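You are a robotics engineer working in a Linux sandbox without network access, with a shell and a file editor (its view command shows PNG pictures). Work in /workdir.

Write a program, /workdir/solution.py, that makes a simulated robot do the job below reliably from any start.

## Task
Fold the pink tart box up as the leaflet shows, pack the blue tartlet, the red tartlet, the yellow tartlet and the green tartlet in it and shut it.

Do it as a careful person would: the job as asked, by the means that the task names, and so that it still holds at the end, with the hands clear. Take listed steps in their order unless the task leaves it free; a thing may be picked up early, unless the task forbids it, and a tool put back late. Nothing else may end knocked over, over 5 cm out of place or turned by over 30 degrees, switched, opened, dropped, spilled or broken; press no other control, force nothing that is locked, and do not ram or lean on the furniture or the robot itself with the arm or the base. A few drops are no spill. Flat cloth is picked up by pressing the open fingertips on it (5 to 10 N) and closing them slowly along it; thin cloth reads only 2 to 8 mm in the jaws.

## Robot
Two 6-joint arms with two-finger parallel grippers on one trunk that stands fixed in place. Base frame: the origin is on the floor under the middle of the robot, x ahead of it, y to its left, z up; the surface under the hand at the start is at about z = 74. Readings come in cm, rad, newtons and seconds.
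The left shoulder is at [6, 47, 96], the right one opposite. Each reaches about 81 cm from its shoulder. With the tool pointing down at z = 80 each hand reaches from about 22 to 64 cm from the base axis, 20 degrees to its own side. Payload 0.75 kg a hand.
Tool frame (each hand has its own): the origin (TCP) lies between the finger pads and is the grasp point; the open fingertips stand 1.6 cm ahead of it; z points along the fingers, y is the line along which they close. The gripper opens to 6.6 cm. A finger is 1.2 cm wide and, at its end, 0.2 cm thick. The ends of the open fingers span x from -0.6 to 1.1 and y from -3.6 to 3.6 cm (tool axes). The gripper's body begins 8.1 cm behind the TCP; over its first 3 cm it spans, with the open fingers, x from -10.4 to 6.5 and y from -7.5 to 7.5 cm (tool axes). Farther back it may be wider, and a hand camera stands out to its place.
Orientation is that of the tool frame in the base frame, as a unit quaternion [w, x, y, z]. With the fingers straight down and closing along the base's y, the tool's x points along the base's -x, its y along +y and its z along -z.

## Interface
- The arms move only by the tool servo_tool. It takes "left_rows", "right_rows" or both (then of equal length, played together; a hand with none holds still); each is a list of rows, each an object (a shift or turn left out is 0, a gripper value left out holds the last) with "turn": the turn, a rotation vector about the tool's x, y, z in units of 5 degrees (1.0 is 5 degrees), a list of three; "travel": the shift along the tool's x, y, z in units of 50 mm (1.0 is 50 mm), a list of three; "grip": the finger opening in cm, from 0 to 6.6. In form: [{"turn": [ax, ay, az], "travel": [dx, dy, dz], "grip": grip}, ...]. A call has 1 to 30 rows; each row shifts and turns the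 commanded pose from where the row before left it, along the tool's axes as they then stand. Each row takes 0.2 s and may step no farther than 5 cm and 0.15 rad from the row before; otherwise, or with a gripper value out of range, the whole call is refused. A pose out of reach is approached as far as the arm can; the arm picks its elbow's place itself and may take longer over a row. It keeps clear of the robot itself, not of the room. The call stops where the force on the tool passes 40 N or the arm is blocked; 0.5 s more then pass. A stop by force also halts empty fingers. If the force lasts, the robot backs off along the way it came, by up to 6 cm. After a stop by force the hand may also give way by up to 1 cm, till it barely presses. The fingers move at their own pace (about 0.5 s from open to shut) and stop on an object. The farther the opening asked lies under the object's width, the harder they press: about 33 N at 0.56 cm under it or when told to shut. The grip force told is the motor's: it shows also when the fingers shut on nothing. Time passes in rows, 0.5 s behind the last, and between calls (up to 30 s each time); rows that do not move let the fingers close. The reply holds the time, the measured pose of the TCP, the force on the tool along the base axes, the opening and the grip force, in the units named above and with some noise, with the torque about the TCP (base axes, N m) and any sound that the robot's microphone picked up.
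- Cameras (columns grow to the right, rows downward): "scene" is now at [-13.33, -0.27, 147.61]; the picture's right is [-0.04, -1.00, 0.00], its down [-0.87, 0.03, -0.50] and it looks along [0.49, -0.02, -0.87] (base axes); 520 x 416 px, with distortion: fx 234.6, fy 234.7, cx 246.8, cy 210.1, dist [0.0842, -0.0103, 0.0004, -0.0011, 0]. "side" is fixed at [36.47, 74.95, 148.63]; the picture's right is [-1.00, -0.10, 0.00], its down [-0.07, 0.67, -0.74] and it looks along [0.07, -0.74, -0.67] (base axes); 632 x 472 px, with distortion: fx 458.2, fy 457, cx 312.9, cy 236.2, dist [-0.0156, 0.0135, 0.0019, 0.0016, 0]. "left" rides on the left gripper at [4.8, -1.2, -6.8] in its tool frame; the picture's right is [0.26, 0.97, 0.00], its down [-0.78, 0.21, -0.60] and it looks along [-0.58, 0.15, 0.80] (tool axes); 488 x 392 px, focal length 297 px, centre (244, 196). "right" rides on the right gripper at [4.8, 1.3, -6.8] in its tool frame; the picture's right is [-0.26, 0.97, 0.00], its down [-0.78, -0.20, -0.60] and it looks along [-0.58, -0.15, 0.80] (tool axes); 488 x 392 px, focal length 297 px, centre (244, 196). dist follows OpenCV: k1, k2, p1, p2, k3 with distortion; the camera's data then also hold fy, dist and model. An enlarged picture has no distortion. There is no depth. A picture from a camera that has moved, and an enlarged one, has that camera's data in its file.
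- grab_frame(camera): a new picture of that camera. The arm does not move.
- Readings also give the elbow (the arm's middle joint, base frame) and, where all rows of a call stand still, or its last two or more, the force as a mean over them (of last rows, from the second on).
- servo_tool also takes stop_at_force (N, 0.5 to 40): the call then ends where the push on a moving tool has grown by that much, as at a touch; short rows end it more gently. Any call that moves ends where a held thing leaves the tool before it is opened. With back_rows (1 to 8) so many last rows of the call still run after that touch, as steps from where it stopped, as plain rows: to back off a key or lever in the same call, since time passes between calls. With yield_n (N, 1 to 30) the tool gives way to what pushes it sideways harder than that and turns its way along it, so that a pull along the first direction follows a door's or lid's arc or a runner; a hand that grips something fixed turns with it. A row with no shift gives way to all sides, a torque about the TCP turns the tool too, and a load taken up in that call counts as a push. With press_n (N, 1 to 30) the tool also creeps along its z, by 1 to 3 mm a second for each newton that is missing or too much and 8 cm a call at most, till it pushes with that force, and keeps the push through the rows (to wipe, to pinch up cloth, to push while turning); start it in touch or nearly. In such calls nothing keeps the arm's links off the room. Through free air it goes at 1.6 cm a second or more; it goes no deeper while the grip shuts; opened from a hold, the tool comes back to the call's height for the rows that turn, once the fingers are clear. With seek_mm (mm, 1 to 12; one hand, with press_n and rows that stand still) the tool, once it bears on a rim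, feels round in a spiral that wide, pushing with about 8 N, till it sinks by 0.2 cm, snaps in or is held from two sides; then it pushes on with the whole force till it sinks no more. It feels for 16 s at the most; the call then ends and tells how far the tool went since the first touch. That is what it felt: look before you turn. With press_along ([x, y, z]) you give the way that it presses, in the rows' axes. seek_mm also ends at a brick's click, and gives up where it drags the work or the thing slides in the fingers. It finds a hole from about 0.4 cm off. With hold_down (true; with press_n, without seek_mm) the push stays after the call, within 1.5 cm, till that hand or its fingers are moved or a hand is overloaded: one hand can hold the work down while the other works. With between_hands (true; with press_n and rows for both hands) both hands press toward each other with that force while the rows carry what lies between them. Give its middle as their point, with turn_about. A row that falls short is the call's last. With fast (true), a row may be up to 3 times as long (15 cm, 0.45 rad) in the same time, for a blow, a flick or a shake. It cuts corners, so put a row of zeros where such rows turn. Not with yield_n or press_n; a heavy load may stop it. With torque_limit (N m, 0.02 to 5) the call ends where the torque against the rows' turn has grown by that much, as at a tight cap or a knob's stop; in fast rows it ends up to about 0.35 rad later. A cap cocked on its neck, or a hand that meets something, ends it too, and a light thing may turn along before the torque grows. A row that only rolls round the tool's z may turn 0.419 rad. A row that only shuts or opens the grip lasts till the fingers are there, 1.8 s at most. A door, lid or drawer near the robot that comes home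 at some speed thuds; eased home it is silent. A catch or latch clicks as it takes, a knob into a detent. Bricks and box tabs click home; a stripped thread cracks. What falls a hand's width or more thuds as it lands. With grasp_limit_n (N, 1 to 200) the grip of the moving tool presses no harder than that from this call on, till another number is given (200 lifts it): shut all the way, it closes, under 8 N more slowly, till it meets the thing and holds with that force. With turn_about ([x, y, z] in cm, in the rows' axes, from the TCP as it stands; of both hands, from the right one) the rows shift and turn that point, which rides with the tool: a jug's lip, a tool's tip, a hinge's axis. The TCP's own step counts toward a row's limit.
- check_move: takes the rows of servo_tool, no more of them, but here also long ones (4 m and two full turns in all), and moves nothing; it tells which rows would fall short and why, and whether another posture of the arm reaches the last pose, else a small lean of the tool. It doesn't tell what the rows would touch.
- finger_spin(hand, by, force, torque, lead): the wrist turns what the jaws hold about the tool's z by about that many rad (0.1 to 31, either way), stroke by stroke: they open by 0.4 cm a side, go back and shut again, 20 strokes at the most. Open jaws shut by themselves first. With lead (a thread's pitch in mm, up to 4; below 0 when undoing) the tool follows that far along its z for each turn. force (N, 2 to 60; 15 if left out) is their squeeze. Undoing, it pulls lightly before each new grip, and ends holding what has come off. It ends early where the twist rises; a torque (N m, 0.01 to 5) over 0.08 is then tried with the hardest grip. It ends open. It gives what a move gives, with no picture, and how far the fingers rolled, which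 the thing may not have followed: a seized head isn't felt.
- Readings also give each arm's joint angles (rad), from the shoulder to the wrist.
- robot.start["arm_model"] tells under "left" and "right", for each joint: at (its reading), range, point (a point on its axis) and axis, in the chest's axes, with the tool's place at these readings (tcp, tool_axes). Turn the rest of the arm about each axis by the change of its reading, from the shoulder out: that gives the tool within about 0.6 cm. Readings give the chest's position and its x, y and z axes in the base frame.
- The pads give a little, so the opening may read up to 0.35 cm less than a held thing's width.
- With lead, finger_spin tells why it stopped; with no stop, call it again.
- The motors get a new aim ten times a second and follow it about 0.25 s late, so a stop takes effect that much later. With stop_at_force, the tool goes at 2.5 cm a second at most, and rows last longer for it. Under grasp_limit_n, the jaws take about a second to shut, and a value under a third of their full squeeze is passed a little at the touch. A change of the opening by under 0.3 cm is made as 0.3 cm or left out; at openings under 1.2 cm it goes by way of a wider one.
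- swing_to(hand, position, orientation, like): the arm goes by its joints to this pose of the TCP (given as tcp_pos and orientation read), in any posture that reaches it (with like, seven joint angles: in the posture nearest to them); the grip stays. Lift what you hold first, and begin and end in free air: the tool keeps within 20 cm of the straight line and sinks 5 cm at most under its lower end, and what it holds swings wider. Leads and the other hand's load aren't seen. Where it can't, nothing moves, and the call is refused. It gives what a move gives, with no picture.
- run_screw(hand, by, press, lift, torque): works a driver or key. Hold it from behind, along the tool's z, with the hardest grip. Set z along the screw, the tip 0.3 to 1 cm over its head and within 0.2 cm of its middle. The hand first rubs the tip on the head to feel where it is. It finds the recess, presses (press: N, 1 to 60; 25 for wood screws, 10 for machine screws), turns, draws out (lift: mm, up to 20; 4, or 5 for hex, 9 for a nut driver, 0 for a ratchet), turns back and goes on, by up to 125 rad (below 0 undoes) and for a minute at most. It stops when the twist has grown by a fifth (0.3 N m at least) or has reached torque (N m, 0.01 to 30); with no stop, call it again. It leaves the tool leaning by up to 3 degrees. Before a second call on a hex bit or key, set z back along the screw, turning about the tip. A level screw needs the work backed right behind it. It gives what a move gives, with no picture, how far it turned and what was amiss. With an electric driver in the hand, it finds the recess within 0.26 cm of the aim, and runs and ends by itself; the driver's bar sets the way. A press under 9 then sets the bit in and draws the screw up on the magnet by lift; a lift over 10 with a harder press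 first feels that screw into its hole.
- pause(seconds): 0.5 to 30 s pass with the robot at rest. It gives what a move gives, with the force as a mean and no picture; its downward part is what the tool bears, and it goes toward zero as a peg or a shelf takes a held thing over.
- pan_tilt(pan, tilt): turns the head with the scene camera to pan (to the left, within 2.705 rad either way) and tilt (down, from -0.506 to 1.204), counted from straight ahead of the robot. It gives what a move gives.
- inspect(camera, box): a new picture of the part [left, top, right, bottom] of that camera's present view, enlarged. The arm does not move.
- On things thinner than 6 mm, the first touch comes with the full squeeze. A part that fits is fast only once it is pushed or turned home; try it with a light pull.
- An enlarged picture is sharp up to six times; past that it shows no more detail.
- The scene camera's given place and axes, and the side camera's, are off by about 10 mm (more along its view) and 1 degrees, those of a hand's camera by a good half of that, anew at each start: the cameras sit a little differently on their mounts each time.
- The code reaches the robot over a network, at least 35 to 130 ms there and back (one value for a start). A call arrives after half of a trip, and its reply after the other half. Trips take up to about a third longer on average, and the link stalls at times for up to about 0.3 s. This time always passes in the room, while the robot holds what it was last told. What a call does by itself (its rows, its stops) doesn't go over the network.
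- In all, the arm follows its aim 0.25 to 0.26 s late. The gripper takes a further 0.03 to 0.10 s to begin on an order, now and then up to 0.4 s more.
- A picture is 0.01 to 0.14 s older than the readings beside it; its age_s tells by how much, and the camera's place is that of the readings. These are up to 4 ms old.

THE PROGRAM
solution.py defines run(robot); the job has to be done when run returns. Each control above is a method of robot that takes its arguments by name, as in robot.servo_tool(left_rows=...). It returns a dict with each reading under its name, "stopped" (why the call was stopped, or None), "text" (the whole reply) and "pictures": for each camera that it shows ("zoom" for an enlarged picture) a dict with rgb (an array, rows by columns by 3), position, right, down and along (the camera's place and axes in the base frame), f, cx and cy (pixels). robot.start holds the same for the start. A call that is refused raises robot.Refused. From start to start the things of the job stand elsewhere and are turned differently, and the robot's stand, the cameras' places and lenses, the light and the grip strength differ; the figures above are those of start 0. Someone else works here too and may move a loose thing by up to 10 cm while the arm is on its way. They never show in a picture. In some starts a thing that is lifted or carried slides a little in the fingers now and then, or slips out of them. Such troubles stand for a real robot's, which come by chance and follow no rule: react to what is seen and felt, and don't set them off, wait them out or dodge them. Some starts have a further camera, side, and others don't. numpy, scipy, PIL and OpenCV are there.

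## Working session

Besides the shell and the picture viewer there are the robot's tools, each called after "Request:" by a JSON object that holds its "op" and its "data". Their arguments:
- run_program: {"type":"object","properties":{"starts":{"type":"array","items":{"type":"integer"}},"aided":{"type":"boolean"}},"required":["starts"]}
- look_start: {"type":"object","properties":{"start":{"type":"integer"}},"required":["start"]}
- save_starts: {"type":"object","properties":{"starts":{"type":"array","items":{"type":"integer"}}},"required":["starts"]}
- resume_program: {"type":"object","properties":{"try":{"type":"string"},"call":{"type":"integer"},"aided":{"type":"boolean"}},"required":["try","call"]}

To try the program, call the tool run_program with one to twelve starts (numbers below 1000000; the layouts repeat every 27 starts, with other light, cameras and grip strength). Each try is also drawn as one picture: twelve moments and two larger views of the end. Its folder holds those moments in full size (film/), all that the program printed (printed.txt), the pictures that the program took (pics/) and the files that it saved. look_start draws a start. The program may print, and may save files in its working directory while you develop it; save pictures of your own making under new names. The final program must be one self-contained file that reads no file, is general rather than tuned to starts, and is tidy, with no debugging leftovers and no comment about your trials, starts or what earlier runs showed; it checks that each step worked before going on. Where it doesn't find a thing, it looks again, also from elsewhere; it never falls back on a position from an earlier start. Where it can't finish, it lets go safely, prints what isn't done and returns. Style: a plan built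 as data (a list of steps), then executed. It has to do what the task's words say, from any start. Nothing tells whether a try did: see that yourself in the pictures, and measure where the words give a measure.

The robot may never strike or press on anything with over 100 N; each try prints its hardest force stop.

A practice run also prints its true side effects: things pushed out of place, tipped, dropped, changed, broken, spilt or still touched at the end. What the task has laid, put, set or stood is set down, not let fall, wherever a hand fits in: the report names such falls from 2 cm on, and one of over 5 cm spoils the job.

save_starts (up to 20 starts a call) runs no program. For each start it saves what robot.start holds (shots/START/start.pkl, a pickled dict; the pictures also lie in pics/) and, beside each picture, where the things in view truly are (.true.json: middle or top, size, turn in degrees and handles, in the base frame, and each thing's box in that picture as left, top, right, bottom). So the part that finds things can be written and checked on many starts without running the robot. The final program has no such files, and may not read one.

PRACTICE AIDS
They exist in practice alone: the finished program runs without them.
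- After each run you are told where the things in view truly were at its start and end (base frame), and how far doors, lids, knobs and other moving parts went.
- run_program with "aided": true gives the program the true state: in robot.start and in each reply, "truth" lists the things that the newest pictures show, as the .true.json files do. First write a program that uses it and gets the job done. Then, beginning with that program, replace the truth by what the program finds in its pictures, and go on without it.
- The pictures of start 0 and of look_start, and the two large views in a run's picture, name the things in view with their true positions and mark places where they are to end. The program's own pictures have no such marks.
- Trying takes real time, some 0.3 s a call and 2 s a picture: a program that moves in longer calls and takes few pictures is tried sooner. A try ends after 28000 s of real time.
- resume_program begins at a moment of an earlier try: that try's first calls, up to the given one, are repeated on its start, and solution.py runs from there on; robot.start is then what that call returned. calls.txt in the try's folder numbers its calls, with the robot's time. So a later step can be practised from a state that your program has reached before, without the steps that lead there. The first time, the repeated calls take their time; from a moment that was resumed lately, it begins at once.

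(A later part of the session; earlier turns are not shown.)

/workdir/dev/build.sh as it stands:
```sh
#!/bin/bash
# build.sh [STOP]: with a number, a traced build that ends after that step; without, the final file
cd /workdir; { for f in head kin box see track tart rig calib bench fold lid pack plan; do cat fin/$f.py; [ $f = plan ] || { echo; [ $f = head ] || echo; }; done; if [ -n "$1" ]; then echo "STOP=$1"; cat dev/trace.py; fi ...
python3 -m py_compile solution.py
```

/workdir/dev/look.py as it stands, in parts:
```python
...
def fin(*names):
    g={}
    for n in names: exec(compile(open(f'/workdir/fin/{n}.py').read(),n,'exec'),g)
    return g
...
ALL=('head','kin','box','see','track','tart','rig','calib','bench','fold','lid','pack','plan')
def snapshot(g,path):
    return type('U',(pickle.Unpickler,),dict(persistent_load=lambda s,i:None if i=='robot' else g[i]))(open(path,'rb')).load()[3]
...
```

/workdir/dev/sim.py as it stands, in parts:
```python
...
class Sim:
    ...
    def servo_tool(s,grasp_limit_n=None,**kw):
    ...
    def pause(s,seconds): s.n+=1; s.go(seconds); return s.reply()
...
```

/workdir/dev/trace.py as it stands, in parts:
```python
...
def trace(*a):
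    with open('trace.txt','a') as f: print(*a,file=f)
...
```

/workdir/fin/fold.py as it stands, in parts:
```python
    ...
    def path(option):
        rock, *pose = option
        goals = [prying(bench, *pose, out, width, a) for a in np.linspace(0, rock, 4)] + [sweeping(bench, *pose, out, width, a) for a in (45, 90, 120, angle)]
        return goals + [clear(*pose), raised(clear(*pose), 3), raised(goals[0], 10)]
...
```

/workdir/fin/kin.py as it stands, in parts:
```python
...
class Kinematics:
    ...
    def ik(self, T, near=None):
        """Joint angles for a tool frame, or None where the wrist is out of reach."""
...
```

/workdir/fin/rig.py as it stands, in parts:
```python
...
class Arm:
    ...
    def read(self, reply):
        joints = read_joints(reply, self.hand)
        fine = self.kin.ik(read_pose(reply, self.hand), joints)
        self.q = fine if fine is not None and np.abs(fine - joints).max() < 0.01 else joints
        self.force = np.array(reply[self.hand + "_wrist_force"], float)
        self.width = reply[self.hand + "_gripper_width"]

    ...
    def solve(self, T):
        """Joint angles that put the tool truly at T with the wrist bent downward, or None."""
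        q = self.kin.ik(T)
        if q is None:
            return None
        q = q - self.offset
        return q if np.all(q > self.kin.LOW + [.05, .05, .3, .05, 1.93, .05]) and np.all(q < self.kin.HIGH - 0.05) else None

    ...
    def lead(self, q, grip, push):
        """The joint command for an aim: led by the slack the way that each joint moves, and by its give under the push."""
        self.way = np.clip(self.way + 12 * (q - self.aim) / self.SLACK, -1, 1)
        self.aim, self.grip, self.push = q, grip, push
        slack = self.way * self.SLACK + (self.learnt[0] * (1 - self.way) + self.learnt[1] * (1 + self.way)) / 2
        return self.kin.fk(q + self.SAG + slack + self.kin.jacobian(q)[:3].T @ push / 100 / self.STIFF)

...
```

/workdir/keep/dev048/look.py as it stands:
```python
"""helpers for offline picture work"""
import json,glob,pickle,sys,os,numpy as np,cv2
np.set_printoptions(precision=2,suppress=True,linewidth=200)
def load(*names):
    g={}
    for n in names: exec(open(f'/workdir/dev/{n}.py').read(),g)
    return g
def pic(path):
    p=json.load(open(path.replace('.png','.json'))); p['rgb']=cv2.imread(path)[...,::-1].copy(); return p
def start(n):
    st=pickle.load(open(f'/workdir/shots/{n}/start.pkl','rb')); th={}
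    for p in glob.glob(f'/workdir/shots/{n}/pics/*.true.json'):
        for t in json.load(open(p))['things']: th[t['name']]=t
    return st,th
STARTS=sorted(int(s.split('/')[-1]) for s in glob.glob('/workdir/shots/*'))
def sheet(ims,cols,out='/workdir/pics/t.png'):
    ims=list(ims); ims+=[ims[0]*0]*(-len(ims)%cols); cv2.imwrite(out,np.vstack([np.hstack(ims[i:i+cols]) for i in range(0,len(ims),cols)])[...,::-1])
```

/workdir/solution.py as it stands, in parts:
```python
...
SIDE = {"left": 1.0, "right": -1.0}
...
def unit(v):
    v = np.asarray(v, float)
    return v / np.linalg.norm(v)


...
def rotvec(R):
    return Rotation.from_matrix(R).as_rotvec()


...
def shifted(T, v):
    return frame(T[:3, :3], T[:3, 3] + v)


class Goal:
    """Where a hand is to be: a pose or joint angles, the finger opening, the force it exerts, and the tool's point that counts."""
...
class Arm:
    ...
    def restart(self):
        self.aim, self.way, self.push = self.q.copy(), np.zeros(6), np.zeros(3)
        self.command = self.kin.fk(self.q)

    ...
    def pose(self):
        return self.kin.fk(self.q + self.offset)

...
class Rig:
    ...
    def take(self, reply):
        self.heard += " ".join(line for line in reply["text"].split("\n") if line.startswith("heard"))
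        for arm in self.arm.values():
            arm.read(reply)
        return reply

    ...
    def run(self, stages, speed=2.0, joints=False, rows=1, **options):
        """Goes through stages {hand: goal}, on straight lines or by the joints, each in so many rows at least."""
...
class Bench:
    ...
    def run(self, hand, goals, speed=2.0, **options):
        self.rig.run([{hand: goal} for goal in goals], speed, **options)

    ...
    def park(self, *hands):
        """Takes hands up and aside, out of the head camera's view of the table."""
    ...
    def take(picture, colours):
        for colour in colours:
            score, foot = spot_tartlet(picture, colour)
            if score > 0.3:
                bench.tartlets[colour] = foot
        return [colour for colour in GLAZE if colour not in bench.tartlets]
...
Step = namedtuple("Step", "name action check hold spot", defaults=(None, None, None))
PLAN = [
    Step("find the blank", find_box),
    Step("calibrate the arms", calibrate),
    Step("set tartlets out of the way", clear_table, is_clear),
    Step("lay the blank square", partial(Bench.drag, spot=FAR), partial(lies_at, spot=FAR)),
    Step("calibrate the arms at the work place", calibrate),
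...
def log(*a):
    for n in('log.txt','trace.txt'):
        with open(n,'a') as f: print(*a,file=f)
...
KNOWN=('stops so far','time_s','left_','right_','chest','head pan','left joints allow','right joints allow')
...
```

View /workdir/runs/052_start10/film.png

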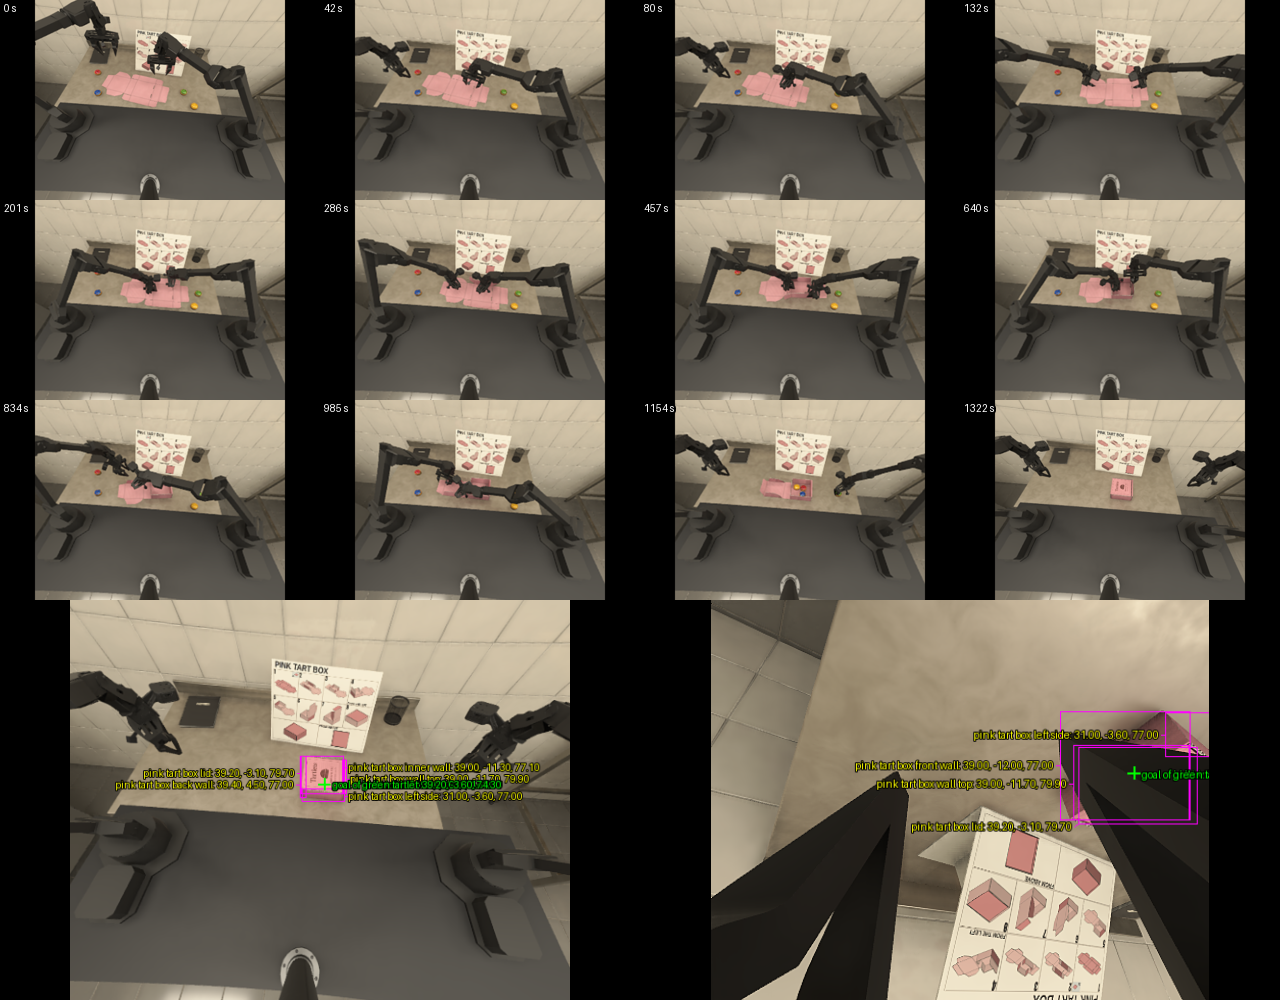

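```bash
cd /workdir && t(){ awk -v a=$2 -v b=$3 '{if(match($0,/^ *#[0-9]+/)){n=substr($1,2)+0} if(n>=a&&n<=b)print}' runs/$1/trace.txt | sed -E 's/<[a-z_<>:0-9]* +/ /' | cut -c1-${4:-170}; }; declare -f t > dev/t.sh; t 052_start9 276 325; echo; echo ---- good one; t 052_start8 262 284
```

```text
#276 rise:855 R 0.1,-13.5,14.5 e0.1,-0.0,0.0 g3.00 P0 F5 |  
#277 look 39.6,-4.3,-2.6 v214/13 err 0.02,-0.33,0.4 frw=46 iw=28  3.9s
11 #243 t563  up the front wall  frw=46(46) 39.6,-4.3,-3 
#279 look 39.6,-4.3,-2.6 v213/13 err 0.00,-0.33,0.4   0.2s
   choose None [ 2.2  2.8  9.5 16.2  1.6  2.5 28.6 20.4]
#280 travel:869 R 3.7,-20.1,13.8 e0.2,-0.1,0.1 g5.18 P0 F8 |  
#281 hover:892 R 3.7,-20.0,9.8 e0.2,-0.0,0.1 g5.18 P0 F2 | box=39.5,-4.0,-3 
#282 roll_over:1166 R 3.5,-18.9,3.8 e0.0,0.1,0.1 g5.18 P0 F5 |  
#284 roll_over:1167 R 3.6,-6.9,3.4 e0.1,-0.1,-0.1 g4.51 P2 F10 | ffe=89 iw=109 wt=16 frw=83 nfe=89 
#285 rise:855 L -0.3,1.5,12.0 e-0.3,0.2,-0.5 g0.00 P0 F5 | iw=110 wt=15 fs=89 fbe=93 ns=89 box=39.5,-3.9,-2 
#286 travel:869 L -9.2,45.5,23.0 e0.2,-0.2,0.5 g0.00 P0 F7 | iw=111 
   #287 servo_tool ['stopped in row 9 (right hand): the held thing left the tool; the commanded pose is now the measured one']
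   FAILED a move was stopped: stopped in row 9 (right hand): the held thing left the tool; the commanded pose is now the measured one @ roll_over:1170<lock_front:1177<act
#287 roll_over:1170 R 3.7,-7.4,3.0 e0.0,0.0,0.0 g3.22 P0 F3 | ffe=90 iw=128 wt=12 frw=88 fs=90 nfe=90 ns=90 box=39.7,-4.6,-3 
#288 let_go:887 L -9.4,45.5,22.9 e-0.0,-0.1,-0.0 g1.52 P0 F5 R 3.9,-7.4,3.1 e0.2,0.1,0.1 g4.77 P0 F2 | ffe=89 iw=122 wt=10 frw=86 nfe=89 box=39.8,-4.5,-3 
#289 rise:855 R 4.1,-7.5,12.4 e0.4,-0.0,-0.0 g4.77 P0 F5 | iw=73 wt=6 frw=49 box=39.9,-3.3,-2 
#290 travel:869 R -5.3,-38.0,22.9 e0.3,-0.3,0.4 g4.77 P0 F6 |  
#291 look 40.0,-3.7,-2.2 v271/17 err 0.13,-0.40,-0.2 frw=44 iw=29 wt=56 WRONG iw=29(73) wt=56(6) frw=44(49) 4.6s
#292 look 40.0,-3.7,-2.3 v268/19 err 0.11,-0.39,-0.3  WRONG iw=30(73) wt=54(6) frw=44(49) 0.2s
#293 look 40.0,-3.7,-2.3 v274/16 err 0.10,-0.40,-0.3  WRONG iw=32(73) wt=52(6) frw=45(49) 0.2s
   choose ((0, 1), 10, 0) [ 3.   1.9 14.7 19.5 23.6  1.2 21.4 25.3]
#294 travel:869 R 0.1,0.9,10.4 e0.1,-0.1,-0.1 g0.00 P0 F10 |  
#295 hover:892 R 0.2,1.0,1.3 e0.2,0.0,-0.1 g0.00 P0 F3 |  
#296 settle:653 R 0.3,0.9,1.2 e0.3,-0.1,-0.1 g0.00 P0 F11 |  
#297 settle:653 R 0.1,1.0,1.3 e0.1,-0.0,-0.0 g0.00 P0 F4 |  
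   choose ((0, 22), 10, 0) [ 1.8  3.2 14.8 20.   2.1  2.8 24.5 22.7]
#298 travel:869 L -0.4,22.6,9.6 e-0.4,0.6,-0.8 g0.00 P0 F7 |  
#299 hover:892 L -0.2,22.3,1.2 e-0.2,0.3,-0.1 g0.00 P0 F3 |  
#300 settle:653 L -0.2,22.1,1.3 e-0.2,0.1,-0.1 g0.00 P0 F5 |  
#301 settle:653 L -0.2,22.1,1.1 e-0.2,0.1,-0.3 g0.00 P0 F5 |  
#302 settle:653 L -0.0,22.0,1.3 e-0.0,0.0,-0.1 g0.00 P0 F4 |  
#303 look 40.0,-3.7,-2.2 v225/10 err 0.11,-0.40,-0.2   0.2s
#304 drag:966 L -1.9,21.6,1.4 e-0.3,-0.1,-0.0 g0.00 P0 F6 R -0.5,0.3,0.9 e-0.2,-0.4,-0.4 g0.00 P0 F5 | frw=48 box=39.5,-3.8,0 
#305 look 39.6,-4.2,0.1 v227/9 err 0.07,-0.38,0.1   0.2s
#306 rise:855 L -0.4,22.2,12.3 e-0.1,0.0,-0.1 g0.00 P0 F4 R 0.1,1.1,12.2 e-0.1,-0.0,-0.2 g0.00 P0 F5 |  
#307 travel:869 L -7.1,45.8,23.0 e0.1,-0.1,0.6 g0.00 P0 F7 |  
#308 travel:869 R -7.3,-37.4,23.2 e0.1,0.2,0.8 g0.00 P0 F7 |  
#309 look 39.6,-4.2,0.2 v284/8 err 0.09,-0.38,0.2  WRONG iw=36(73) wt=46(6) 0.2s
   choose (0, 22, 90) [ 2.7  1.7 13.5  5.  25.6  1.4 23.6 22.7]
#310 travel:869 L -0.2,1.9,9.8 e-0.2,0.3,-0.7 g0.00 P0 F12 |  
#311 hover:892 L 0.0,1.7,1.0 e0.0,0.1,-0.5 g0.00 P0 F3 |  
#312 settle:653 L -0.0,1.7,0.9 e-0.0,0.2,-0.5 g0.00 P0 F12 |  
#313 settle:653 L 0.1,1.9,1.1 e0.1,0.3,-0.4 g0.00 P0 F9 |  
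#314 settle:653 L -0.0,1.6,1.4 e-0.0,0.0,-0.1 g0.00 P0 F6 |  
#315 look 39.6,-4.2,0.1 v234/8 err 0.07,-0.37,0.1  WRONG iw=38(73) wt=45(6) 0.3s
#316 plant:897 L -0.1,1.5,0.5 e-0.1,-0.0,0.0 g0.00 P14 F19 | box=39.5,-3.9,0 
#317 look 39.6,-4.2,0.2 v239/6 err 0.09,-0.32,0.2  WRONG iw=39(73) wt=43(6) 0.2s
   again frw=45 wt=43 iw=39 fs=92 ns=90 ffe=89 fbe=93 nfe=90 nbe=92
   choose None [ 2.4  2.7  9.8 16.3  1.9  2.5 30.3 19.8]
#318 travel:869 R 3.4,-20.0,14.0 e-0.1,0.0,0.3 g5.18 P0 F6 |  
#319 hover:892 R 3.7,-19.8,10.1 e0.2,0.2,0.4 g5.18 P0 F3 |  
#320 roll_over:1166 R 3.7,-18.8,4.1 e0.2,0.2,0.4 g5.18 P0 F6 |  
   #322 servo_tool ['stopped in row 4 (right hand): the force on the tool passed its limit at 40 N (the readings are from after the stop); the commanded pose is now the m
   FAILED a move was stopped: stopped in row 4 (right hand): the force on the tool passed its limit at 40 N (the readings are from after the stop); the commanded pose is 
#322 roll_over:1167 R 4.3,-6.6,6.9 e0.0,0.0,0.0 g4.96 P0 F7 | iw=110 ffe=113 wt=10 frw=55 nfe=113 box=39.9,-3.6,2 
#323 let_go:887 L 0.1,1.6,0.6 e-0.1,-0.3,0.1 g1.52 P0 F10 R 4.3,-6.3,7.2 e0.1,0.3,0.3 g6.40 P0 F3 | ffe=88 frw=52 bw=-1 nfe=91 box=39.9,-3.5,2 t1 
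#324 rise:855 L -0.0,1.5,13.1 e-0.2,-0.3,0.6 g1.52 P0 F4 R 4.3,-6.5,12.6 e0.0,0.1,0.0 g6.44 P0 F4 | iw=73 wt=6 frw=49 bw=0 box=39.7,-3.1,2 
#325 travel:869 R -7.4,-37.3,23.1 e0.0,0.2,0.7 g6.44 P0 F6 |  

---- good one
#262 roll_over:1167 R 3.6,-7.0,3.1 e0.1,-0.3,-0.4 g4.54 P2 F10 | ffe=91 iw=120 frw=88 wt=11 nfe=89 box=39.8,-4.7,1 
#263 rise:855 L -0.1,1.5,12.4 e0.0,0.2,-0.1 g0.00 P0 F4 | iw=121 wt=10 box=39.8,-4.6,1 
#264 travel:869 L -5.9,45.7,22.9 e-0.3,-0.3,0.4 g0.00 P0 F7 | frw=87 
#265 roll_over:1170 R 3.7,-7.8,2.5 e0.2,-0.3,-0.1 g2.28 P1 F12 | ffe=90 iw=133 frw=90 wt=23 fs=89 nfe=90 ns=89 fbe=93 box=39.9,-5.3,1 
#266 roll_over:1171 R 3.9,-8.2,2.3 e0.4,-0.3,-0.0 g1.13 P5 F11 | iw=126 frw=91 wt=48 box=40.0,-5.2,1 
#267 look 39.8,-4.6,1.9 v210/3 err -0.23,0.54,0.9  WRONG iw=121(125) wt=59(50) 0.2s
   choose (-30, 15, -90) [ 3.   1.1 12.3 19.2  1.2  3.7  4.7 31.9]
#268 travel:869 L -8.4,-4.2,10.9 e0.2,0.5,-0.3 g0.00 P0 F12 | iw=120 frw=90 wt=59 box=40.0,-5.1,1 
#269 lock_front:1188 L -5.5,-7.2,6.9 e0.1,0.4,-0.3 g0.00 P0 F13 | wt=60 
#270 settle:653 L -5.4,-7.6,7.0 e0.2,0.1,-0.2 g0.00 P0 F10 |  
#271 settle:653 L -5.5,-7.7,7.0 e0.1,-0.1,-0.2 g0.00 P0 F13 |  
#272 settle:653 L -5.7,-7.6,6.9 e-0.1,0.1,-0.3 g0.00 P0 F16 |  
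#273 plant:897 L -5.7,-7.7,6.3 e-0.2,-0.0,0.1 g0.00 P8 F20 |  
#274 lock_front:1191 R 3.8,-7.7,2.1 e0.3,-0.4,-0.2 g0.88 P0 F7 | iw=115 wt=65 
#275 bear:905 L -5.7,-7.6,6.2 e-0.1,0.0,0.0 g0.00 P9 F13 | iw=113 wt=67 
#276 bear:905 L -5.7,-7.5,6.2 e-0.2,0.1,-0.0 g0.00 P13 F24 | iw=108 wt=73 fs=90 box=39.9,-5.0,1 
#277 lock_front:1195 R 3.8,-7.7,2.0 e0.3,-0.4,-0.3 g0.90 P0 F3 | iw=106 wt=74 
   #278 pause ['heard: click, click']
#278 lock_front:1196 | iw=101 wt=80 
#279 lock_front:1200 R 3.7,-7.6,1.9 e0.3,-0.3,-0.4 g2.60 P0 F2 |  
#280 lock_front:1201 L -5.8,-7.8,7.5 e-0.3,-0.1,-0.2 g0.00 P0 F4 | wt=78 
#281 lock_front:1202 L -8.7,-4.8,11.1 e-0.1,-0.2,-0.1 g0.00 P0 F12 |  
#282 lock_front:1203 R 3.8,-7.7,8.4 e0.0,-0.1,-0.5 g2.60 P0 F5 |  
#283 rise:855 L -8.7,-4.7,12.6 e-0.1,-0.1,-0.1 g0.00 P0 F4 |  
#284 travel:869 L -6.3,46.3,22.7 e-0.3,-0.2,0.2 g0.00 P0 F7 |  
```

```bash
cd /workdir && . dev/t.sh; t 052_start1 344 348 150| grep -v "stopped"; echo; t 052_start12 372 385 150| grep -v "stopped"; echo; t 052_start4 352 356 150| grep -v "stopped"; echo; t 052_start5 384 390 150| grep -v "stopped"; echo; t 052_start3 104 140 150| grep -v "stopped"
```

```text
#344 hover:892 L -9.8,22.9,1.7 e0.1,-0.2,0.4 g6.38 P0 F5 |  
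#345 settle:653 L -10.0,22.9,1.3 e-0.1,-0.2,-0.0 g6.38 P0 F3 |  
#346 settle:653 L -9.7,22.8,1.9 e0.2,-0.3,0.5 g6.38 P0 F6 |  
#347 settle:653 L -9.8,23.1,1.3 e0.1,-0.0,-0.1 g6.38 P0 F3 |  
#348 pry:1027 L -9.9,23.3,0.2 e0.0,0.0,0.0 g6.53 P0 F11 | iw=93 

#372 travel:869 R -2.5,15.3,10.3 e-0.3,-0.5,-0.4 g0.00 P0 F14 |  
#373 hover:892 R -2.6,15.3,1.3 e-0.3,-0.5,-0.3 g0.00 P0 F12 |  
#374 settle:653 R -2.2,15.8,1.5 e0.1,0.0,-0.1 g0.00 P0 F15 |  
#375 settle:653 R -2.1,16.2,2.3 e0.2,0.4,0.7 g0.00 P0 F3 |  
#376 settle:653 R -2.2,15.6,1.1 e0.0,-0.2,-0.5 g0.00 P0 F3 |  
#377 look 40.4,-1.9,364.2 v132/3 err 0.19,-0.17,0.2  WRONG iw=96(92) 0.2s
#378 plant:897 R -1.9,15.8,0.8 e0.3,-0.1,0.3 g0.00 P14 F25 | box=40.3,-1.6,4 
#379 look 40.5,-1.8,364.0 v131/1 err 0.16,-0.18,-0.0  WRONG iw=96(92) 0.2s
   choose (32, (0, 30, 90), array([-7.7 , 23.5 ,  0.14])) [ 1.1  3.7  6.5  9.7  0.6  1.7  6.1 23. ]
#380 travel:869 L -9.7,23.1,11.0 e0.2,-0.1,0.4 g6.14 P0 F4 | box=40.3,-1.7,4 
#381 hover:892 L -9.6,22.9,1.6 e0.3,-0.2,0.2 g6.14 P0 F4 |  
#382 settle:653 L -9.5,22.9,1.5 e0.4,-0.2,0.2 g6.14 P0 F4 |  
#383 settle:653 L -9.7,23.0,1.4 e0.1,-0.2,0.1 g6.14 P0 F3 |  
#384 settle:653 L -10.1,23.2,1.3 e-0.2,0.1,-0.1 g6.14 P0 F2 |  
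#385 pry:1027 L -10.1,23.4,0.4 e0.0,0.0,0.0 g6.26 P0 F7 |  

#352 settle:653 L -9.8,22.8,1.5 e0.1,-0.3,0.2 g6.24 P0 F2 |  
#353 settle:653 L -9.8,22.9,1.8 e0.1,-0.2,0.5 g6.24 P0 F7 |  
#354 settle:653 L -9.8,23.1,1.2 e0.1,0.0,-0.1 g6.24 P0 F3 |  
#355 pry:1027 L -9.8,23.2,0.4 e-0.6,0.1,0.1 g6.44 P13 F39 |  
#356 pry:1029 L -9.8,23.2,0.4 e0.0,0.0,0.0 g6.27 P0 F1 |  

#384 settle:653 R -10.0,23.2,1.2 e-0.1,0.1,-0.1 g6.19 P0 F3 |  
#385 pry:1027 R -9.6,23.2,0.3 e-0.4,0.0,-0.1 g6.12 P13 F33 | box=39.2,1.8,176 
#386 pry:1029 R -9.5,23.2,0.5 e-0.4,0.1,-0.1 g6.08 P13 F23 | nw=5 
#387 pry:1029 R -9.5,23.1,0.9 e-0.4,0.0,-0.1 g6.04 P13 F26 | nw=14 
#388 pry:1029 R -8.9,23.1,2.0 e-0.3,0.0,-0.1 g5.78 P13 F34 | nw=40 
#389 pry:1030 | nw=41 box=39.3,1.9,176 
#390 pry:1032 R -9.0,23.0,2.1 e0.0,0.0,0.0 g6.00 P0 F7 | nw=20 

#104 settle:653 L -0.3,5.2,1.4 e-0.3,0.1,-0.2 g0.00 P0 F9 |  
#105 settle:653 L -0.2,5.3,1.4 e-0.2,0.2,-0.1 g0.00 P0 F8 |  
#107 look 40.1,-3.6,3.0 v106/36 err -0.08,-0.12,-0.0   0.5s
#108 plant:897 L 0.2,5.0,1.0 e0.2,-0.2,0.4 g0.00 P14 F24 | box=40.3,-3.7,3 
#109 look 40.2,-3.8,3.0 v104/36 err -0.07,-0.09,0.0   0.2s
   choose (32, (0, -20, -90), array([ 8.16, -3.5 ,  0.14])) [ 0.6  0.9 13.   4.7  2.4  2.  26.6 12.7]
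#110 travel:869 R 11.0,-3.2,10.2 e-0.1,-0.1,-0.3 g6.57 P0 F15 |  
#111 hover:892 R 11.0,-3.0,1.2 e-0.1,0.1,-0.0 g6.57 P0 F6 |  
#112 settle:653 R 11.1,-3.0,1.0 e0.1,0.1,-0.2 g6.57 P0 F6 |  
#113 settle:653 R 11.2,-3.0,1.2 e0.1,0.0,-0.1 g6.57 P0 F16 |  
#114 pry:1027 R 10.6,-3.4,0.2 e0.2,-0.4,-0.1 g6.59 P15 F19 |  
#115 pry:1029 R 10.4,-3.7,0.4 e0.1,-0.7,-0.1 g6.29 P15 F19 | fs=3 box=40.1,-3.8,2 
#116 pry:1029 R 10.2,-3.9,0.7 e-0.0,-0.8,-0.2 g6.25 P15 F21 | fs=10 box=40.0,-3.8,1 
#117 pry:1029 R 9.5,-4.3,1.8 e-0.3,-1.2,-0.2 g5.91 P15 F18 | fs=33 box=39.8,-4.0,0 
#118 pry:1030 | fs=32 box=39.7,-4.0,0 
   #119 servo_tool ["right hand out of reach, approached as far as the arm can: row 1 (row 1: the arm can't take that pose from this posture; short by
#119 pry:1032 R 9.4,-4.3,1.7 e0.0,0.0,0.0 g4.39 P0 F3 | fs=13 
#120 let_go:887 L 0.1,4.9,1.0 e0.2,0.0,0.0 g1.41 P0 F19 R 9.1,-4.5,1.9 e-0.4,-0.2,0.2 g5.76 P0 F8 | box=39.6,-3.9,0 
#121 rise:855 L -0.5,5.6,9.1 e-0.4,0.7,-3.6 g1.54 P0 F4 R 8.2,-4.3,12.0 e-1.3,0.0,-0.7 g5.85 P0 F4 | box=39.2,-3.4,0 
#122 travel:869 R -12.3,-37.6,20.9 e-2.4,-0.2,-1.6 g5.85 P0 F5 |  
#123 travel:869 L -5.2,45.8,21.6 e0.3,-0.1,-0.8 g1.54 P0 F6 |  
#125 look 39.1,-3.5,-0.4 v142/37 err -0.06,-0.13,-0.4 fs=12  1.7s
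#127 look 39.1,-3.5,-0.4 v140/40 err -0.06,-0.12,-0.4 fs=13  1.6s
#129 look 39.1,-3.5,-0.4 v138/43 err -0.06,-0.12,-0.4   0.4s
#130 look 39.1,-3.5,-0.4 v140/47 err -0.06,-0.12,-0.4   0.2s
   choose (0, 36, -90) [ 1.8  2.6 10.4  8.9 24.9  1.4 24.7 25.4]
#131 travel:869 L -0.5,6.1,6.9 e-0.5,1.0,-3.8 g0.00 P0 F8 |  
#132 hover:892 L -0.1,5.5,1.0 e-0.1,0.3,-0.6 g0.00 P0 F32 | box=40.1,-4.6,0 
#133 settle:653 L -0.1,5.4,1.0 e-0.1,0.3,-0.6 g0.00 P0 F15 |  
#134 settle:653 L -0.1,5.3,1.0 e-0.1,0.2,-0.5 g0.00 P0 F4 | box=40.1,-4.7,0 
#135 settle:653 L -0.1,5.3,1.0 e-0.1,0.2,-0.5 g0.00 P0 F5 |  
#137 look 40.1,-4.8,-0.3 v108/34 err -0.03,-0.10,-0.3   0.5s
#138 plant:897 L -0.6,6.1,1.0 e0.0,0.0,0.0 g0.02 P0 F1 | box=40.4,-5.2,0 
#139 let_go:887 L -0.7,6.0,1.1 e-0.0,-0.1,0.0 g1.54 P0 F5 R -10.2,-37.4,20.8 e0.1,-0.0,0.0 g6.44 P0 F5 | box=40.3,-5.2,0 
#140 rise:855 L -0.6,5.6,14.2 e0.0,-0.6,1.5 g1.54 P0 F4 |  
```

```bash
cd /workdir && for d in runs/052_*; do echo "== $d"; python3 - $d <<'EOF'
import re,sys
cur=None;out=[]
L=open(sys.argv[1]+'/trace.txt').read().split('\n')
for i,l in enumerate(L):
    m=re.match(r'#(\d+) pry:(\d+)',l)
    if m:
        ln=int(m[2]); F=re.search(r'g(\S+) P\d+ F(\d+)',l); 
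        if cur is None or ln<last: 
            if cur: out.append(cur)
            cur=[]
        last=ln
        if F: cur.append(F[2]+('/'+F[1] if len(cur)==3 else ''))
        a=re.findall(r'\b(fs|ns|iw|fw|nw|flap)=(-?\d+)',l)
        if a and len(cur)==4: cur.append(a[0][0]+a[0][1])
out.append(cur)
print(' | '.join(' '.join(c[:5]) for c in out))
EOF
done
```

```text
== runs/052_start1
16 23 22 18/4.82 fs30 | 20 20 21 25/5.58 ns32 | 21 21 23 29/6.18 iw19 | 15 17 17 13/5.38 fw37 | 11 31 18 20/5.47 nw11 | 25 22 24 29/5.63 flap38
== runs/052_start10
12 21 21 7/3.61 fs8 | 13 20 20 13/5.35 fs40 | 18 17 22 31/5.94 ns34 | 24 23 24 32/6.18 iw20 | 10 13 14 5/3.41 fw8 | 14 15 17 16/4.58 fw40 | 35 25 26 27/5.59 nw38 | 29 32 28 32/5.68 flap38
== runs/052_start12
25 19 22 17/6.23 fs35 | 24 29 30 31/5.96 ns35 | 28 30 29 32/5.84 iw21 | 13 14 17 14/4.81 fw32 | 7 34 23 27/6.05 nw12 | 25 21 26 32/5.77 flap40
== runs/052_start3
19 19 21 18/5.91 fs33 | 16 20 20 10/5.30 fs46 | 21 18 22 29/6.10 ns36 | 28 24 25 31/5.95 iw18 | 12 14 16 14/5.57 fw39 | 29 18 25 23/5.66 nw40 | 29 29 28 30/5.51 flap36
== runs/052_start4
17 21 20 17/5.66 fs32 | 21 23 23 28/5.99 ns35 | 24 23 25 29/6.19 iw20 | 14 14 16 12/5.07 fw36 | 39 1 | 26 19 20 25/5.43 nw36 | 24 27 24 31/5.49 flap38
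== runs/052_start5
14 20 21 18/5.74 fs32 | 18 18 18 25/6.04 ns35 | 24 24 26 32/5.97 iw18 | 15 16 19 9/3.34 fw3 | 15 17 17 14/5.28 fw38 | 33 23 26 34/5.78 nw40 | 22 17 21 21/4.79 nw60 | 27 26 27 15/3.34 flap5 | 23 24 24 28/5.59 flap42
== runs/052_start8
14 20 20 18/5.96 fs33 | 21 19 21 29/5.82 ns34 | 29 31 30 34/6.03 iw19 | 11 13 14 11/4.93 fw34 | 11 11 13 12/4.56 fw51 | 36 17 19 22/5.73 nw38 | 23 22 23 29/5.47 flap37
== runs/052_start9
19 20 19 2/3.59 10 | 19 20 20 16/5.66 fs44 | 20 18 18 25/5.74 ns34 | 21 18 23 30/6.18 iw20
```

```bash
cd /workdir && cat > /tmp/a3.py <<'EOF'
import sys; sys.path.insert(0,'/workdir/dev')
from look import *
g=fin(*ALL); b=snapshot(g,'/workdir/runs/052_start3/s05.pkl'); b.box=g['Box'](40.2,-3.8,np.radians(3)); arm=b.arm['right']; X=g['X']
print(np.degrees(arm.offset))
for a in (0,8,16,20,24,28,32):
    goal=g['prying'](b,(0,-20,-90),np.array([8.16,-3.5,.14]),X,5.71,a,-.25,15,3); q=arm.solve(goal.at); T=arm.lead(q,3,goal.push); print(a,q,arm.kin.ik(T,q))
EOF
python3 /tmp/a3.py; grep -h "out of reach\|out-of-reach" runs/*/log.txt | cut -c1-260 | sort | uniq | head -20; grep -rn "swing_to" dev/*.py | head -3
```

```text
[ 0.08  0.05 -0.02 -0.32  0.26 -0.54]
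0 [0.62 1.05 0.9  0.37 1.06 2.01] [0.62 1.11 0.91 0.37 1.07 2.  ]
8 [0.65 0.95 1.1  0.32 0.84 1.98] [0.65 0.96 1.12 0.33 0.86 1.98]
16 [0.68 0.87 1.26 0.26 0.64 2.  ] [0.68 0.88 1.28 0.26 0.67 1.99]
20 [0.7  0.83 1.34 0.21 0.53 2.02] [0.7  0.85 1.35 0.22 0.57 2.01]
24 [0.72 0.81 1.4  0.15 0.43 2.07] [0.72 0.82 1.42 0.15 0.47 2.06]
28 [0.74 0.78 1.46 0.05 0.34 2.15] [0.74 0.8  1.48 0.05 0.38 2.15]
32 [ 0.75  0.77  1.52 -0.13  0.25  2.31] [ 0.75  0.78  1.54 -0.12  0.29  2.31]
   #119 servo_tool ["right hand out of reach, approached as far as the arm can: row 1 (row 1: the arm can't take that pose from this posture; short by 0.0 cm and 0.052 rad)"]
   #170 servo_tool ["right hand out of reach, approached as far as the arm can: row 6 (row 6: the arm would meet the robot's body; short by 0.5 cm and 0.017 rad)"]
   FAILED a move was stopped: out of reach @ pry:1032<crease:1075<action:1768<c
```

```bash
cd /workdir && . dev/t.sh; t 052_start3 576 612 190| grep -v "stopped\|settle"; echo; t 052_start4 519 575 190| grep -v "stopped\|settle\|look"
```

```text
#577 look 39.8,-3.4,4.2 v235/1 err -0.02,-0.12,0.2  WRONG ffe=94(90) 0.2s
   tartlets {'b': array([-0.35,  0.1 ]), 'r': array([-0.3,  0. ]), 'y': array([-0.25,  0.2 ]), 'g': array([-0.35,  0.4 ])}
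   plan green [ 35.25 -34.5 ] 1.14 right 10 40 80 [36.16  0.62] 0s
#578 travel:869 R -9.5,-33.4,11.0 e0.2,0.4,0.5 g6.44 P0 F3 |  
#579 hover:892 R -9.4,-33.5,5.4 e0.4,0.2,0.4 g6.44 P0 F4 |  
   sight [ 35.44 -34.95  74.  ] moved [ 0.19 -0.45]
#581 carry_tartlet:1460 R -6.5,-31.0,3.9 e0.2,0.1,0.4 g6.44 P0 F5 |  
#585 carry_tartlet:1462 R -6.6,-31.1,0.5 e0.0,-0.0,-0.0 g6.44 P0 F4 |  
#586 carry_tartlet:1464 R -6.7,-31.2,0.4 e-0.0,-0.1,-0.2 g5.21 P0 F4 |  
#587 carry_tartlet:1482 R -6.3,-31.3,4.6 e0.3,-0.2,0.5 g5.21 P0 F6 | gre=35.9,-35.0,79.7 
#588 carry_tartlet:1483 R -6.1,-27.4,8.0 e0.0,0.0,0.0 g2.62 P0 F3 | gre=36.0,-33.6,75.4 
#589 let_go:887 L -4.2,45.4,23.8 e0.1,-0.1,0.3 g6.59 P0 F3 R -6.2,-27.3,8.1 e-0.0,0.1,0.0 g4.10 P0 F5 |  
#590 rise:855 R -6.1,-27.3,12.9 e-0.0,0.0,0.5 g4.10 P0 F5 |  
#591 travel:869 R -10.7,-37.3,23.1 e-0.4,0.3,0.7 g4.10 P0 F5 |  
#593 look 39.8,-3.4,4.3 v235/3 err -0.01,-0.12,0.3  WRONG ffe=94(90) 0.3s
   tartlets {'b': array([-0.35,  0.1 ]), 'r': array([-0.3,  0. ]), 'y': array([-0.25,  0.2 ]), 'g': array([-0.25,  0.35])}
   again frw=90 wt=82 iw=94 flap=61 fs=92 ns=90 ffe=94 fbe=91 nfe=91 nbe=90 fw=101 nw=100
#595 look 39.8,-3.4,4.3 v234/3 err 0.01,-0.13,0.3  WRONG ffe=94(90) 0.2s
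   tartlets {'b': array([-0.35,  0.1 ]), 'r': array([-0.3,  0. ]), 'y': array([-0.25,  0.2 ]), 'g': array([-0.25,  0.35])}
   plan green [ 35.75 -33.25] 1.13 right 10 40 80 [36.16  0.61] 0s
#596 travel:869 R -9.6,-32.3,10.5 e-0.5,0.3,0.0 g6.59 P0 F3 |  
#597 hover:892 R -9.3,-32.1,5.1 e-0.2,0.5,0.1 g6.59 P0 F4 |  
   sight [ 35.88 -33.74  74.  ] moved [ 0.13 -0.49]
#599 carry_tartlet:1460 R -6.5,-29.8,3.7 e-0.4,0.1,0.2 g6.59 P0 F5 |  
#603 carry_tartlet:1462 R -6.3,-30.1,0.4 e-0.1,-0.1,-0.1 g6.59 P0 F3 |  
#607 carry_tartlet:1464 R -6.2,-30.0,0.5 e0.0,-0.1,-0.1 g5.15 P0 F3 | gre=36.1,-33.6,75.5 
#608 carry_tartlet:1482 R -6.2,-30.1,4.2 e-0.0,-0.2,0.0 g5.15 P0 F6 | gre=36.1,-33.6,79.2 
#610 carry_tartlet:1483 R -3.1,3.5,7.2 e0.3,-0.8,-0.6 g5.15 P0 F13 | gre=36.3,0.1,82.1 
#611 look 39.8,-3.4,4.3 v197/1 err -0.02,-0.11,0.3  WRONG ffe=94(90) 0.2s
#612 carry_tartlet:1487 R -3.0,3.6,7.2 e0.3,-0.7,-0.6 g5.15 P0 F13 | gre=36.4,0.1,82.2 

   tartlets {'b': array([-0.3,  0.4]), 'r': array([-0.2,  0.5]), 'y': array([-0.5 ,  0.45]), 'g': array([-0.1,  1.1])}
   plan green [ 60. -17.] 1.09 right -20 140 -100 [35.91  1.14] 0s
#521 travel:869 R 21.8,-15.1,10.1 e-0.2,-0.3,-0.4 g6.50 P0 F14 |  
#522 hover:892 R 21.9,-14.8,6.4 e-0.1,-0.0,0.0 g6.50 P0 F5 |  
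   sight [ 60.29 -17.25  74.  ] moved [ 0.29 -0.25]
#524 carry_tartlet:1460 R 20.9,-13.7,3.8 e-0.1,0.1,0.1 g6.50 P0 F4 |  
#526 carry_tartlet:1462 R 20.6,-14.0,0.2 e-0.3,-0.2,-0.5 g6.50 P0 F9 |  
#530 carry_tartlet:1464 R 20.9,-13.4,1.0 e0.0,0.4,0.4 g5.21 P0 F1 | gre=60.2,-17.7,75.5 
#531 carry_tartlet:1482 R 20.7,-13.6,7.4 e-0.3,0.2,-0.2 g5.21 P0 F5 | gre=59.9,-17.9,81.9 
   FAILED the right arm does not reach [ 53. -11.  83.] @ leg:634<carry_tartlet:1483<pack:15
#532 carry_tartlet:1491 R 20.7,-13.6,7.5 e-0.2,0.2,-0.2 g5.21 P0 F5 | gre=59.9,-17.9,82.0 
#533 set_down:1474 R 20.8,-13.6,3.7 e-0.2,0.2,-0.0 g5.21 P0 F4 | gre=60.0,-17.9,78.2 
#537 set_down:1476 R 20.9,-13.7,0.9 e-0.0,0.1,0.2 g5.21 P0 F12 | gre=60.2,-18.0,75.4 
#538 set_down:1477 R 20.9,-13.7,0.9 e-0.0,0.1,0.2 g5.80 P0 F6 |  
#539 set_down:1478 R 20.8,-13.5,8.6 e-0.2,0.3,-0.2 g5.80 P0 F4 |  
#540 rise:855 R 20.7,-13.6,12.5 e-0.2,0.2,-0.0 g5.80 P0 F5 |  
#541 travel:869 R -6.8,-38.6,22.9 e0.1,-0.1,0.4 g5.80 P0 F8 |  
#542 let_go:887 L -8.1,44.6,22.9 e-0.4,-0.3,0.5 g6.41 P0 F1 R -6.9,-38.6,22.8 e0.0,-0.1,0.3 g6.61 P0 F2 |  
   tartlets {'b': array([-0.3,  0.4]), 'r': array([-0.2,  0.5]), 'y': array([-0.25,  0.45]), 'g': array([-0.2,  1. ])}
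   again frw=90 wt=81 iw=94 flap=60 fs=92 ns=90 ffe=93 fbe=94 nfe=93 nbe=93 fw=98 nw=97
   tartlets {'b': array([-0.3,  0.4]), 'r': array([-0.2,  0.5]), 'y': array([-0.25,  0.45]), 'g': array([-0.2,  1. ])}
   plan green [ 60. -17.] 0.94 right 20 0 80 [36.16  1.12] 0s
#547 travel:869 R 15.9,-15.5,10.5 e-0.1,-0.4,0.0 g6.61 P0 F9 |  
#548 hover:892 R 16.0,-15.3,5.1 e0.1,-0.1,0.0 g6.61 P0 F2 | gre=60.3,-17.2,75.4 
   sight [ 60.47 -15.9   74.  ] moved [0.47 1.1 ]
#550 carry_tartlet:1460 R 20.7,-12.1,3.7 e-0.4,0.3,0.1 g6.61 P0 F13 | gre=60.8,-12.0,75.4 
#554 carry_tartlet:1462 R 21.3,-11.9,1.6 e0.2,0.5,0.9 g6.58 P0 F14 | gre=61.1,-11.7,75.4 
#558 carry_tartlet:1464 R 21.0,-12.9,0.3 e-0.1,-0.4,-0.3 g3.44 P0 F10 | gre=61.8,-12.2,75.4 
   FAILED the green tartlet is not between the fingers @ carry_tartlet:1466<pack:1529<actio
#559 let_go:887 L -8.1,44.6,22.9 e-0.4,-0.3,0.5 g6.41 P0 F1 R 20.3,-11.8,0.3 e-0.8,0.6,-0.3 g4.82 P0 F16 |  
#560 rise:855 R 21.5,-12.6,12.6 e0.4,-0.2,0.1 g4.93 P0 F4 |  
#561 travel:869 R -7.3,-39.1,22.3 e-0.4,-0.6,-0.1 g4.93 P0 F6 |  
   tartlets {'b': array([-0.3,  0.4]), 'r': array([-0.2,  0.5]), 'y': array([-0.25,  0.45]), 'g': array([-0.3 ,  0.95])}
   again frw=90 wt=81 iw=95 flap=60 fs=92 ns=90 ffe=93 fbe=94 nfe=93 nbe=93 fw=98 nw=97
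   tartlets {'b': array([-0.3,  0.4]), 'r': array([-0.2,  0.5]), 'y': array([-0.5 ,  0.45]), 'g': array([-0.3 ,  0.95])}
   plan green [ 61.5  -11.25] 0.75 right 20 0 80 [35.91  1.14] 0s
#566 travel:869 R 17.5,-10.0,9.8 e-0.0,-0.3,-0.7 g6.61 P0 F12 |  
#567 hover:892 R 16.9,-10.2,3.7 e-0.6,-0.5,-1.4 g6.61 P0 F4 |  
   sight [ 61.84 -11.37  74.  ] moved [ 0.34 -0.12]
#569 carry_tartlet:1460 R 22.4,-8.1,2.8 e-0.0,-0.2,-0.8 g6.61 P0 F16 |  
#573 carry_tartlet:1462 R 22.5,-7.9,0.7 e0.1,-0.0,0.1 g6.61 P0 F4 |  
#575 carry_tartlet:1464 R 22.2,-7.6,0.3 e-0.2,0.2,-0.3 g5.15 P0 F5 | gre=61.6,-12.0,75.4 
```

```bash
cd /workdir && cat > dev/t_sync.py <<'EOF'
def sync_test(b):
    rig=b.rig; r=rig.robot
    def err(tag): log(tag,*[(h[0],(a.pose()[:3,3]-a.goal()[:3,3]).round(2),round(np.degrees(np.linalg.norm(rotvec(a.pose()[:3,:3].T@a.goal()[:3,:3]))),1)) for h,a in b.arm.items()])
    def wiggle():
        G={h:a.goal() for h,a in b.arm.items()}
        rig.run([{h:Goal(shifted(G[h],(3,0,3))) for h in G},{h:Goal(G[h]) for h in G}])
    def spoil(): rig.take(r.servo_tool(**{h+'_rows':[{'travel':[0.3,0,0.5],'turn':[1,0,0]}] for h in SIDE}))
    def show(rep): log('  text',[l for l in rep['text'].split('\n') if not l.startswith(KNOWN)],rep['stopped'],rep['time_s'])
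    b.park(*SIDE); wiggle(); err('base')
    spoil(); err('spoilt')
    for h,a in b.arm.items():
        rep=rig.take(r.pause(seconds=.5))
        rep=rig.take(r.swing_to(hand=h,position=rep[h+'_tcp_pos'],orientation=rep[h+'_orientation'],like=rep[h+'_joint angles'])); show(rep)
        log('  moved',a.pose()[:3,3]-a.goal()[:3,3])
    for a in b.arm.values(): a.restart()
    wiggle(); err('after swing + restart'); b.park(*SIDE)
    G={h:a.goal() for h,a in b.arm.items()}
    spoil(); rep=rig.take(r.servo_tool(left_rows=[{'travel':[0,0,-0.05]}]*6,stop_at_force=.5)); show(rep)
    for a in b.arm.values(): a.restart()
    wiggle(); err('after touch stop + restart')
    T=b.arm['right'].goal(); d=T[:3,:3].T@unit([1,-.3,.6])*.9
    rep=rig.take(r.servo_tool(right_rows=[{'travel':d.tolist()}]*9)); show(rep)
    rep=rig.take(r.servo_tool(right_rows=[{'travel':(-d).tolist()}]*4)); show(rep); log(b.arm['right'].pose()[:3,3],T[:3,3])
PLAN[:]=[Step('sync',sync_test)]
EOF
dev/build.sh 99; cat dev/t_sync.py >> solution.py
```

```text
(no output)
```

Request:
{"op": "run_program", "data": {"starts": [0], "aided": true}}

```text
start 0: the program ran to its end; ended at 26 s after 17 calls; force stops 0; side effects: none; picture: runs/053_start0/film.png
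truly, at the start (base frame, cm): pink tart box middle [41.4, -17.4, 74.1], turned -6.0 degrees; blue tartlet middle [41.5, 23.2, 75.4], turned -20.0 degrees; pink tart box inside top [41.4, -17.2, 74.3], turned -6.0 degrees; red tartlet middle [43.9, 36.4, 75.4], turned 59.0 degrees; yellow tartlet middle [28.6, -50.3, 75.4], turned -179.0 degrees; green tartlet middle [59.4, -36.7, 75.4], turned -41.0 degrees; pink tart box front wall middle [40.3, -28.4, 74.1], turned to -0.0 degrees (shut 90.0, open 0.0); pink tart box wall top middle [40.0, -31.5, 74.1], turned to -0.0 degrees (shut 90.0, open 0.0); pink tart box left lid wing middle [33.7, 5.4, 74.1], turned to 0.0 degrees (shut 90.0, open 0.0); pink tart box inner wall middle [39.7, -34.7, 74.1], turned to -0.0 degrees (shut 90.0, open 0.0); pink tart box left front ear middle [29.4, -27.0, 74.1], turned to -0.0 degrees (shut 90.0, open 0.0); pink tart box left back ear middle [31.5, -5.6, 74.1], turned to 0.0 degrees (shut 90.0, open 0.0); pink tart box left side middle [30.4, -16.3, 74.1], turned to -0.0 degrees (shut 90.0, open 0.0); pink tart box right front ear middle [51.3, -29.2, 74.1], turned to -0.0 degrees (shut 90.0, open 0.0); pink tart box lid middle [43.5, 4.0, 74.1], turned to 0.0 degrees (shut 90.0, open 0.0); pink tart box right side middle [52.4, -18.5, 74.1], turned to -0.0 degrees (shut 90.0, open 0.0)
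truly, at the end (base frame, cm): pink tart box middle [41.4, -17.4, 74.1], turned -6.0 degrees; blue tartlet middle [41.5, 23.2, 75.4], turned -20.0 degrees; pink tart box inside top [41.4, -17.2, 74.3], turned -6.0 degrees; red tartlet middle [43.9, 36.4, 75.4], turned 59.0 degrees; yellow tartlet middle [28.6, -50.3, 75.4], turned -179.0 degrees; green tartlet middle [59.4, -36.7, 75.4], turned -41.0 degrees; pink tart box inner wall middle [39.7, -34.7, 74.1], turned to -0.0 degrees (shut 90.0, open 0.0); pink tart box wall top middle [40.0, -31.5, 74.1], turned to -0.0 degrees (shut 90.0, open 0.0); pink tart box right front ear middle [51.3, -29.2, 74.1], turned to -0.0 degrees (shut 90.0, open 0.0); pink tart box front wall middle [40.3, -28.4, 74.1], turned to -0.0 degrees (shut 90.0, open 0.0); pink tart box lid flap middle [44.5, 14.0, 74.1], turned to 0.0 degrees (shut 90.0, open 0.0); pink tart box left front ear middle [29.4, -27.0, 74.1], turned to -0.0 degrees (shut 90.0, open 0.0); pink tart box right side middle [52.4, -18.5, 74.1], turned to -0.0 degrees (shut 90.0, open 0.0); pink tart box left lid wing middle [33.7, 5.4, 74.1], turned to 0.0 degrees (shut 90.0, open 0.0); pink tart box left side middle [30.4, -16.3, 74.1], turned to -0.0 degrees (shut 90.0, open 0.0)
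truly, parts that move: pink tart box front wall turns from 90 (shut) to 0 (open) degrees: -0 at the start, -0 to -0 on the way, -0 at the end; pink tart box wall top turns from 90 (shut) to 0 (open) degrees: -0 at the start, -0 to -0 on the way, -0 at the end; pink tart box left lid wing turns from 90 (shut) to 0 (open) degrees: 0 at the start, 0 to 0 on the way, 0 at the end; pink tart box inner wall turns from 90 (shut) to 0 (open) degrees: -0 at the start, -0 to -0 on the way, -0 at the end; pink tart box left front ear turns from 90 (shut) to 0 (open) degrees: -0 at the start, -0 to -0 on the way, -0 at the end; pink tart box left back ear turns from 90 (shut) to 0 (open) degrees: 0 at the start, 0 to 0 on the way, 0 at the end; pink tart box left side turns from 90 (shut) to 0 (open) degrees: -0 at the start, -0 to -0 on the way, -0 at the end; pink tart box right front ear turns from 90 (shut) to 0 (open) degrees: -0 at the start, -0 to -0 on the way, -0 at the end
```

```bash
cd /workdir && cat runs/053_start0/log.txt | cut -c1-420
```

```text
base ('l', array([-0.09, -0.16,  0.14]), np.float64(1.3)) ('r', array([-0.04,  0.05,  0.44]), np.float64(1.2))
spoilt ('l', array([-0.69,  0.24, -2.09]), np.float64(5.0)) ('r', array([-0.62, -0.33, -2.27]), np.float64(5.3))
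  text [] None 11.9
  moved [-0.69  0.28 -2.27]
  text [] None 13.8
  moved [-0.71 -0.39 -2.43]
after swing + restart ('l', array([-0.09,  0.07, -0.07]), np.float64(0.3)) ('r', array([-0.24, -0.01, -0.16]), np.float64(0.3))
   #14 servo_tool ["stopped in row 2 (left hand): the force on the tool changed by as much as was asked; the commanded pose now lies on the row's line, as far along as the tool got"]
  text ["stopped in row 2 (left hand): the force on the tool changed by as much as was asked; the commanded pose now lies on the row's line, as far along as the tool got"] stopped in row 2 (left hand): the force on the tool changed by as much as was asked; the commanded pose now lies on the row's line, as far along as the tool got 19.4
after touch stop + restart ('l', array([0.13, 0.04, 0.1 ]), np.float64(0.5)) ('r', array([0.02, 0.12, 0.35]), np.float64(0.8))
   #16 servo_tool ['right hand out of reach, approached as far as the arm can: row 8 (row 8: the arm is stretched; short by 2.4 cm and 0.0 rad)']
  text ['right hand out of reach, approached as far as the arm can: row 8 (row 8: the arm is stretched; short by 2.4 cm and 0.0 rad)'] None 23.8
  text [] None 25.6
[ 44.79 -46.71 102.28] [ 31.59 -42.6   94.61]
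0 #1 t26 sync  39.8,0.0,0 
```

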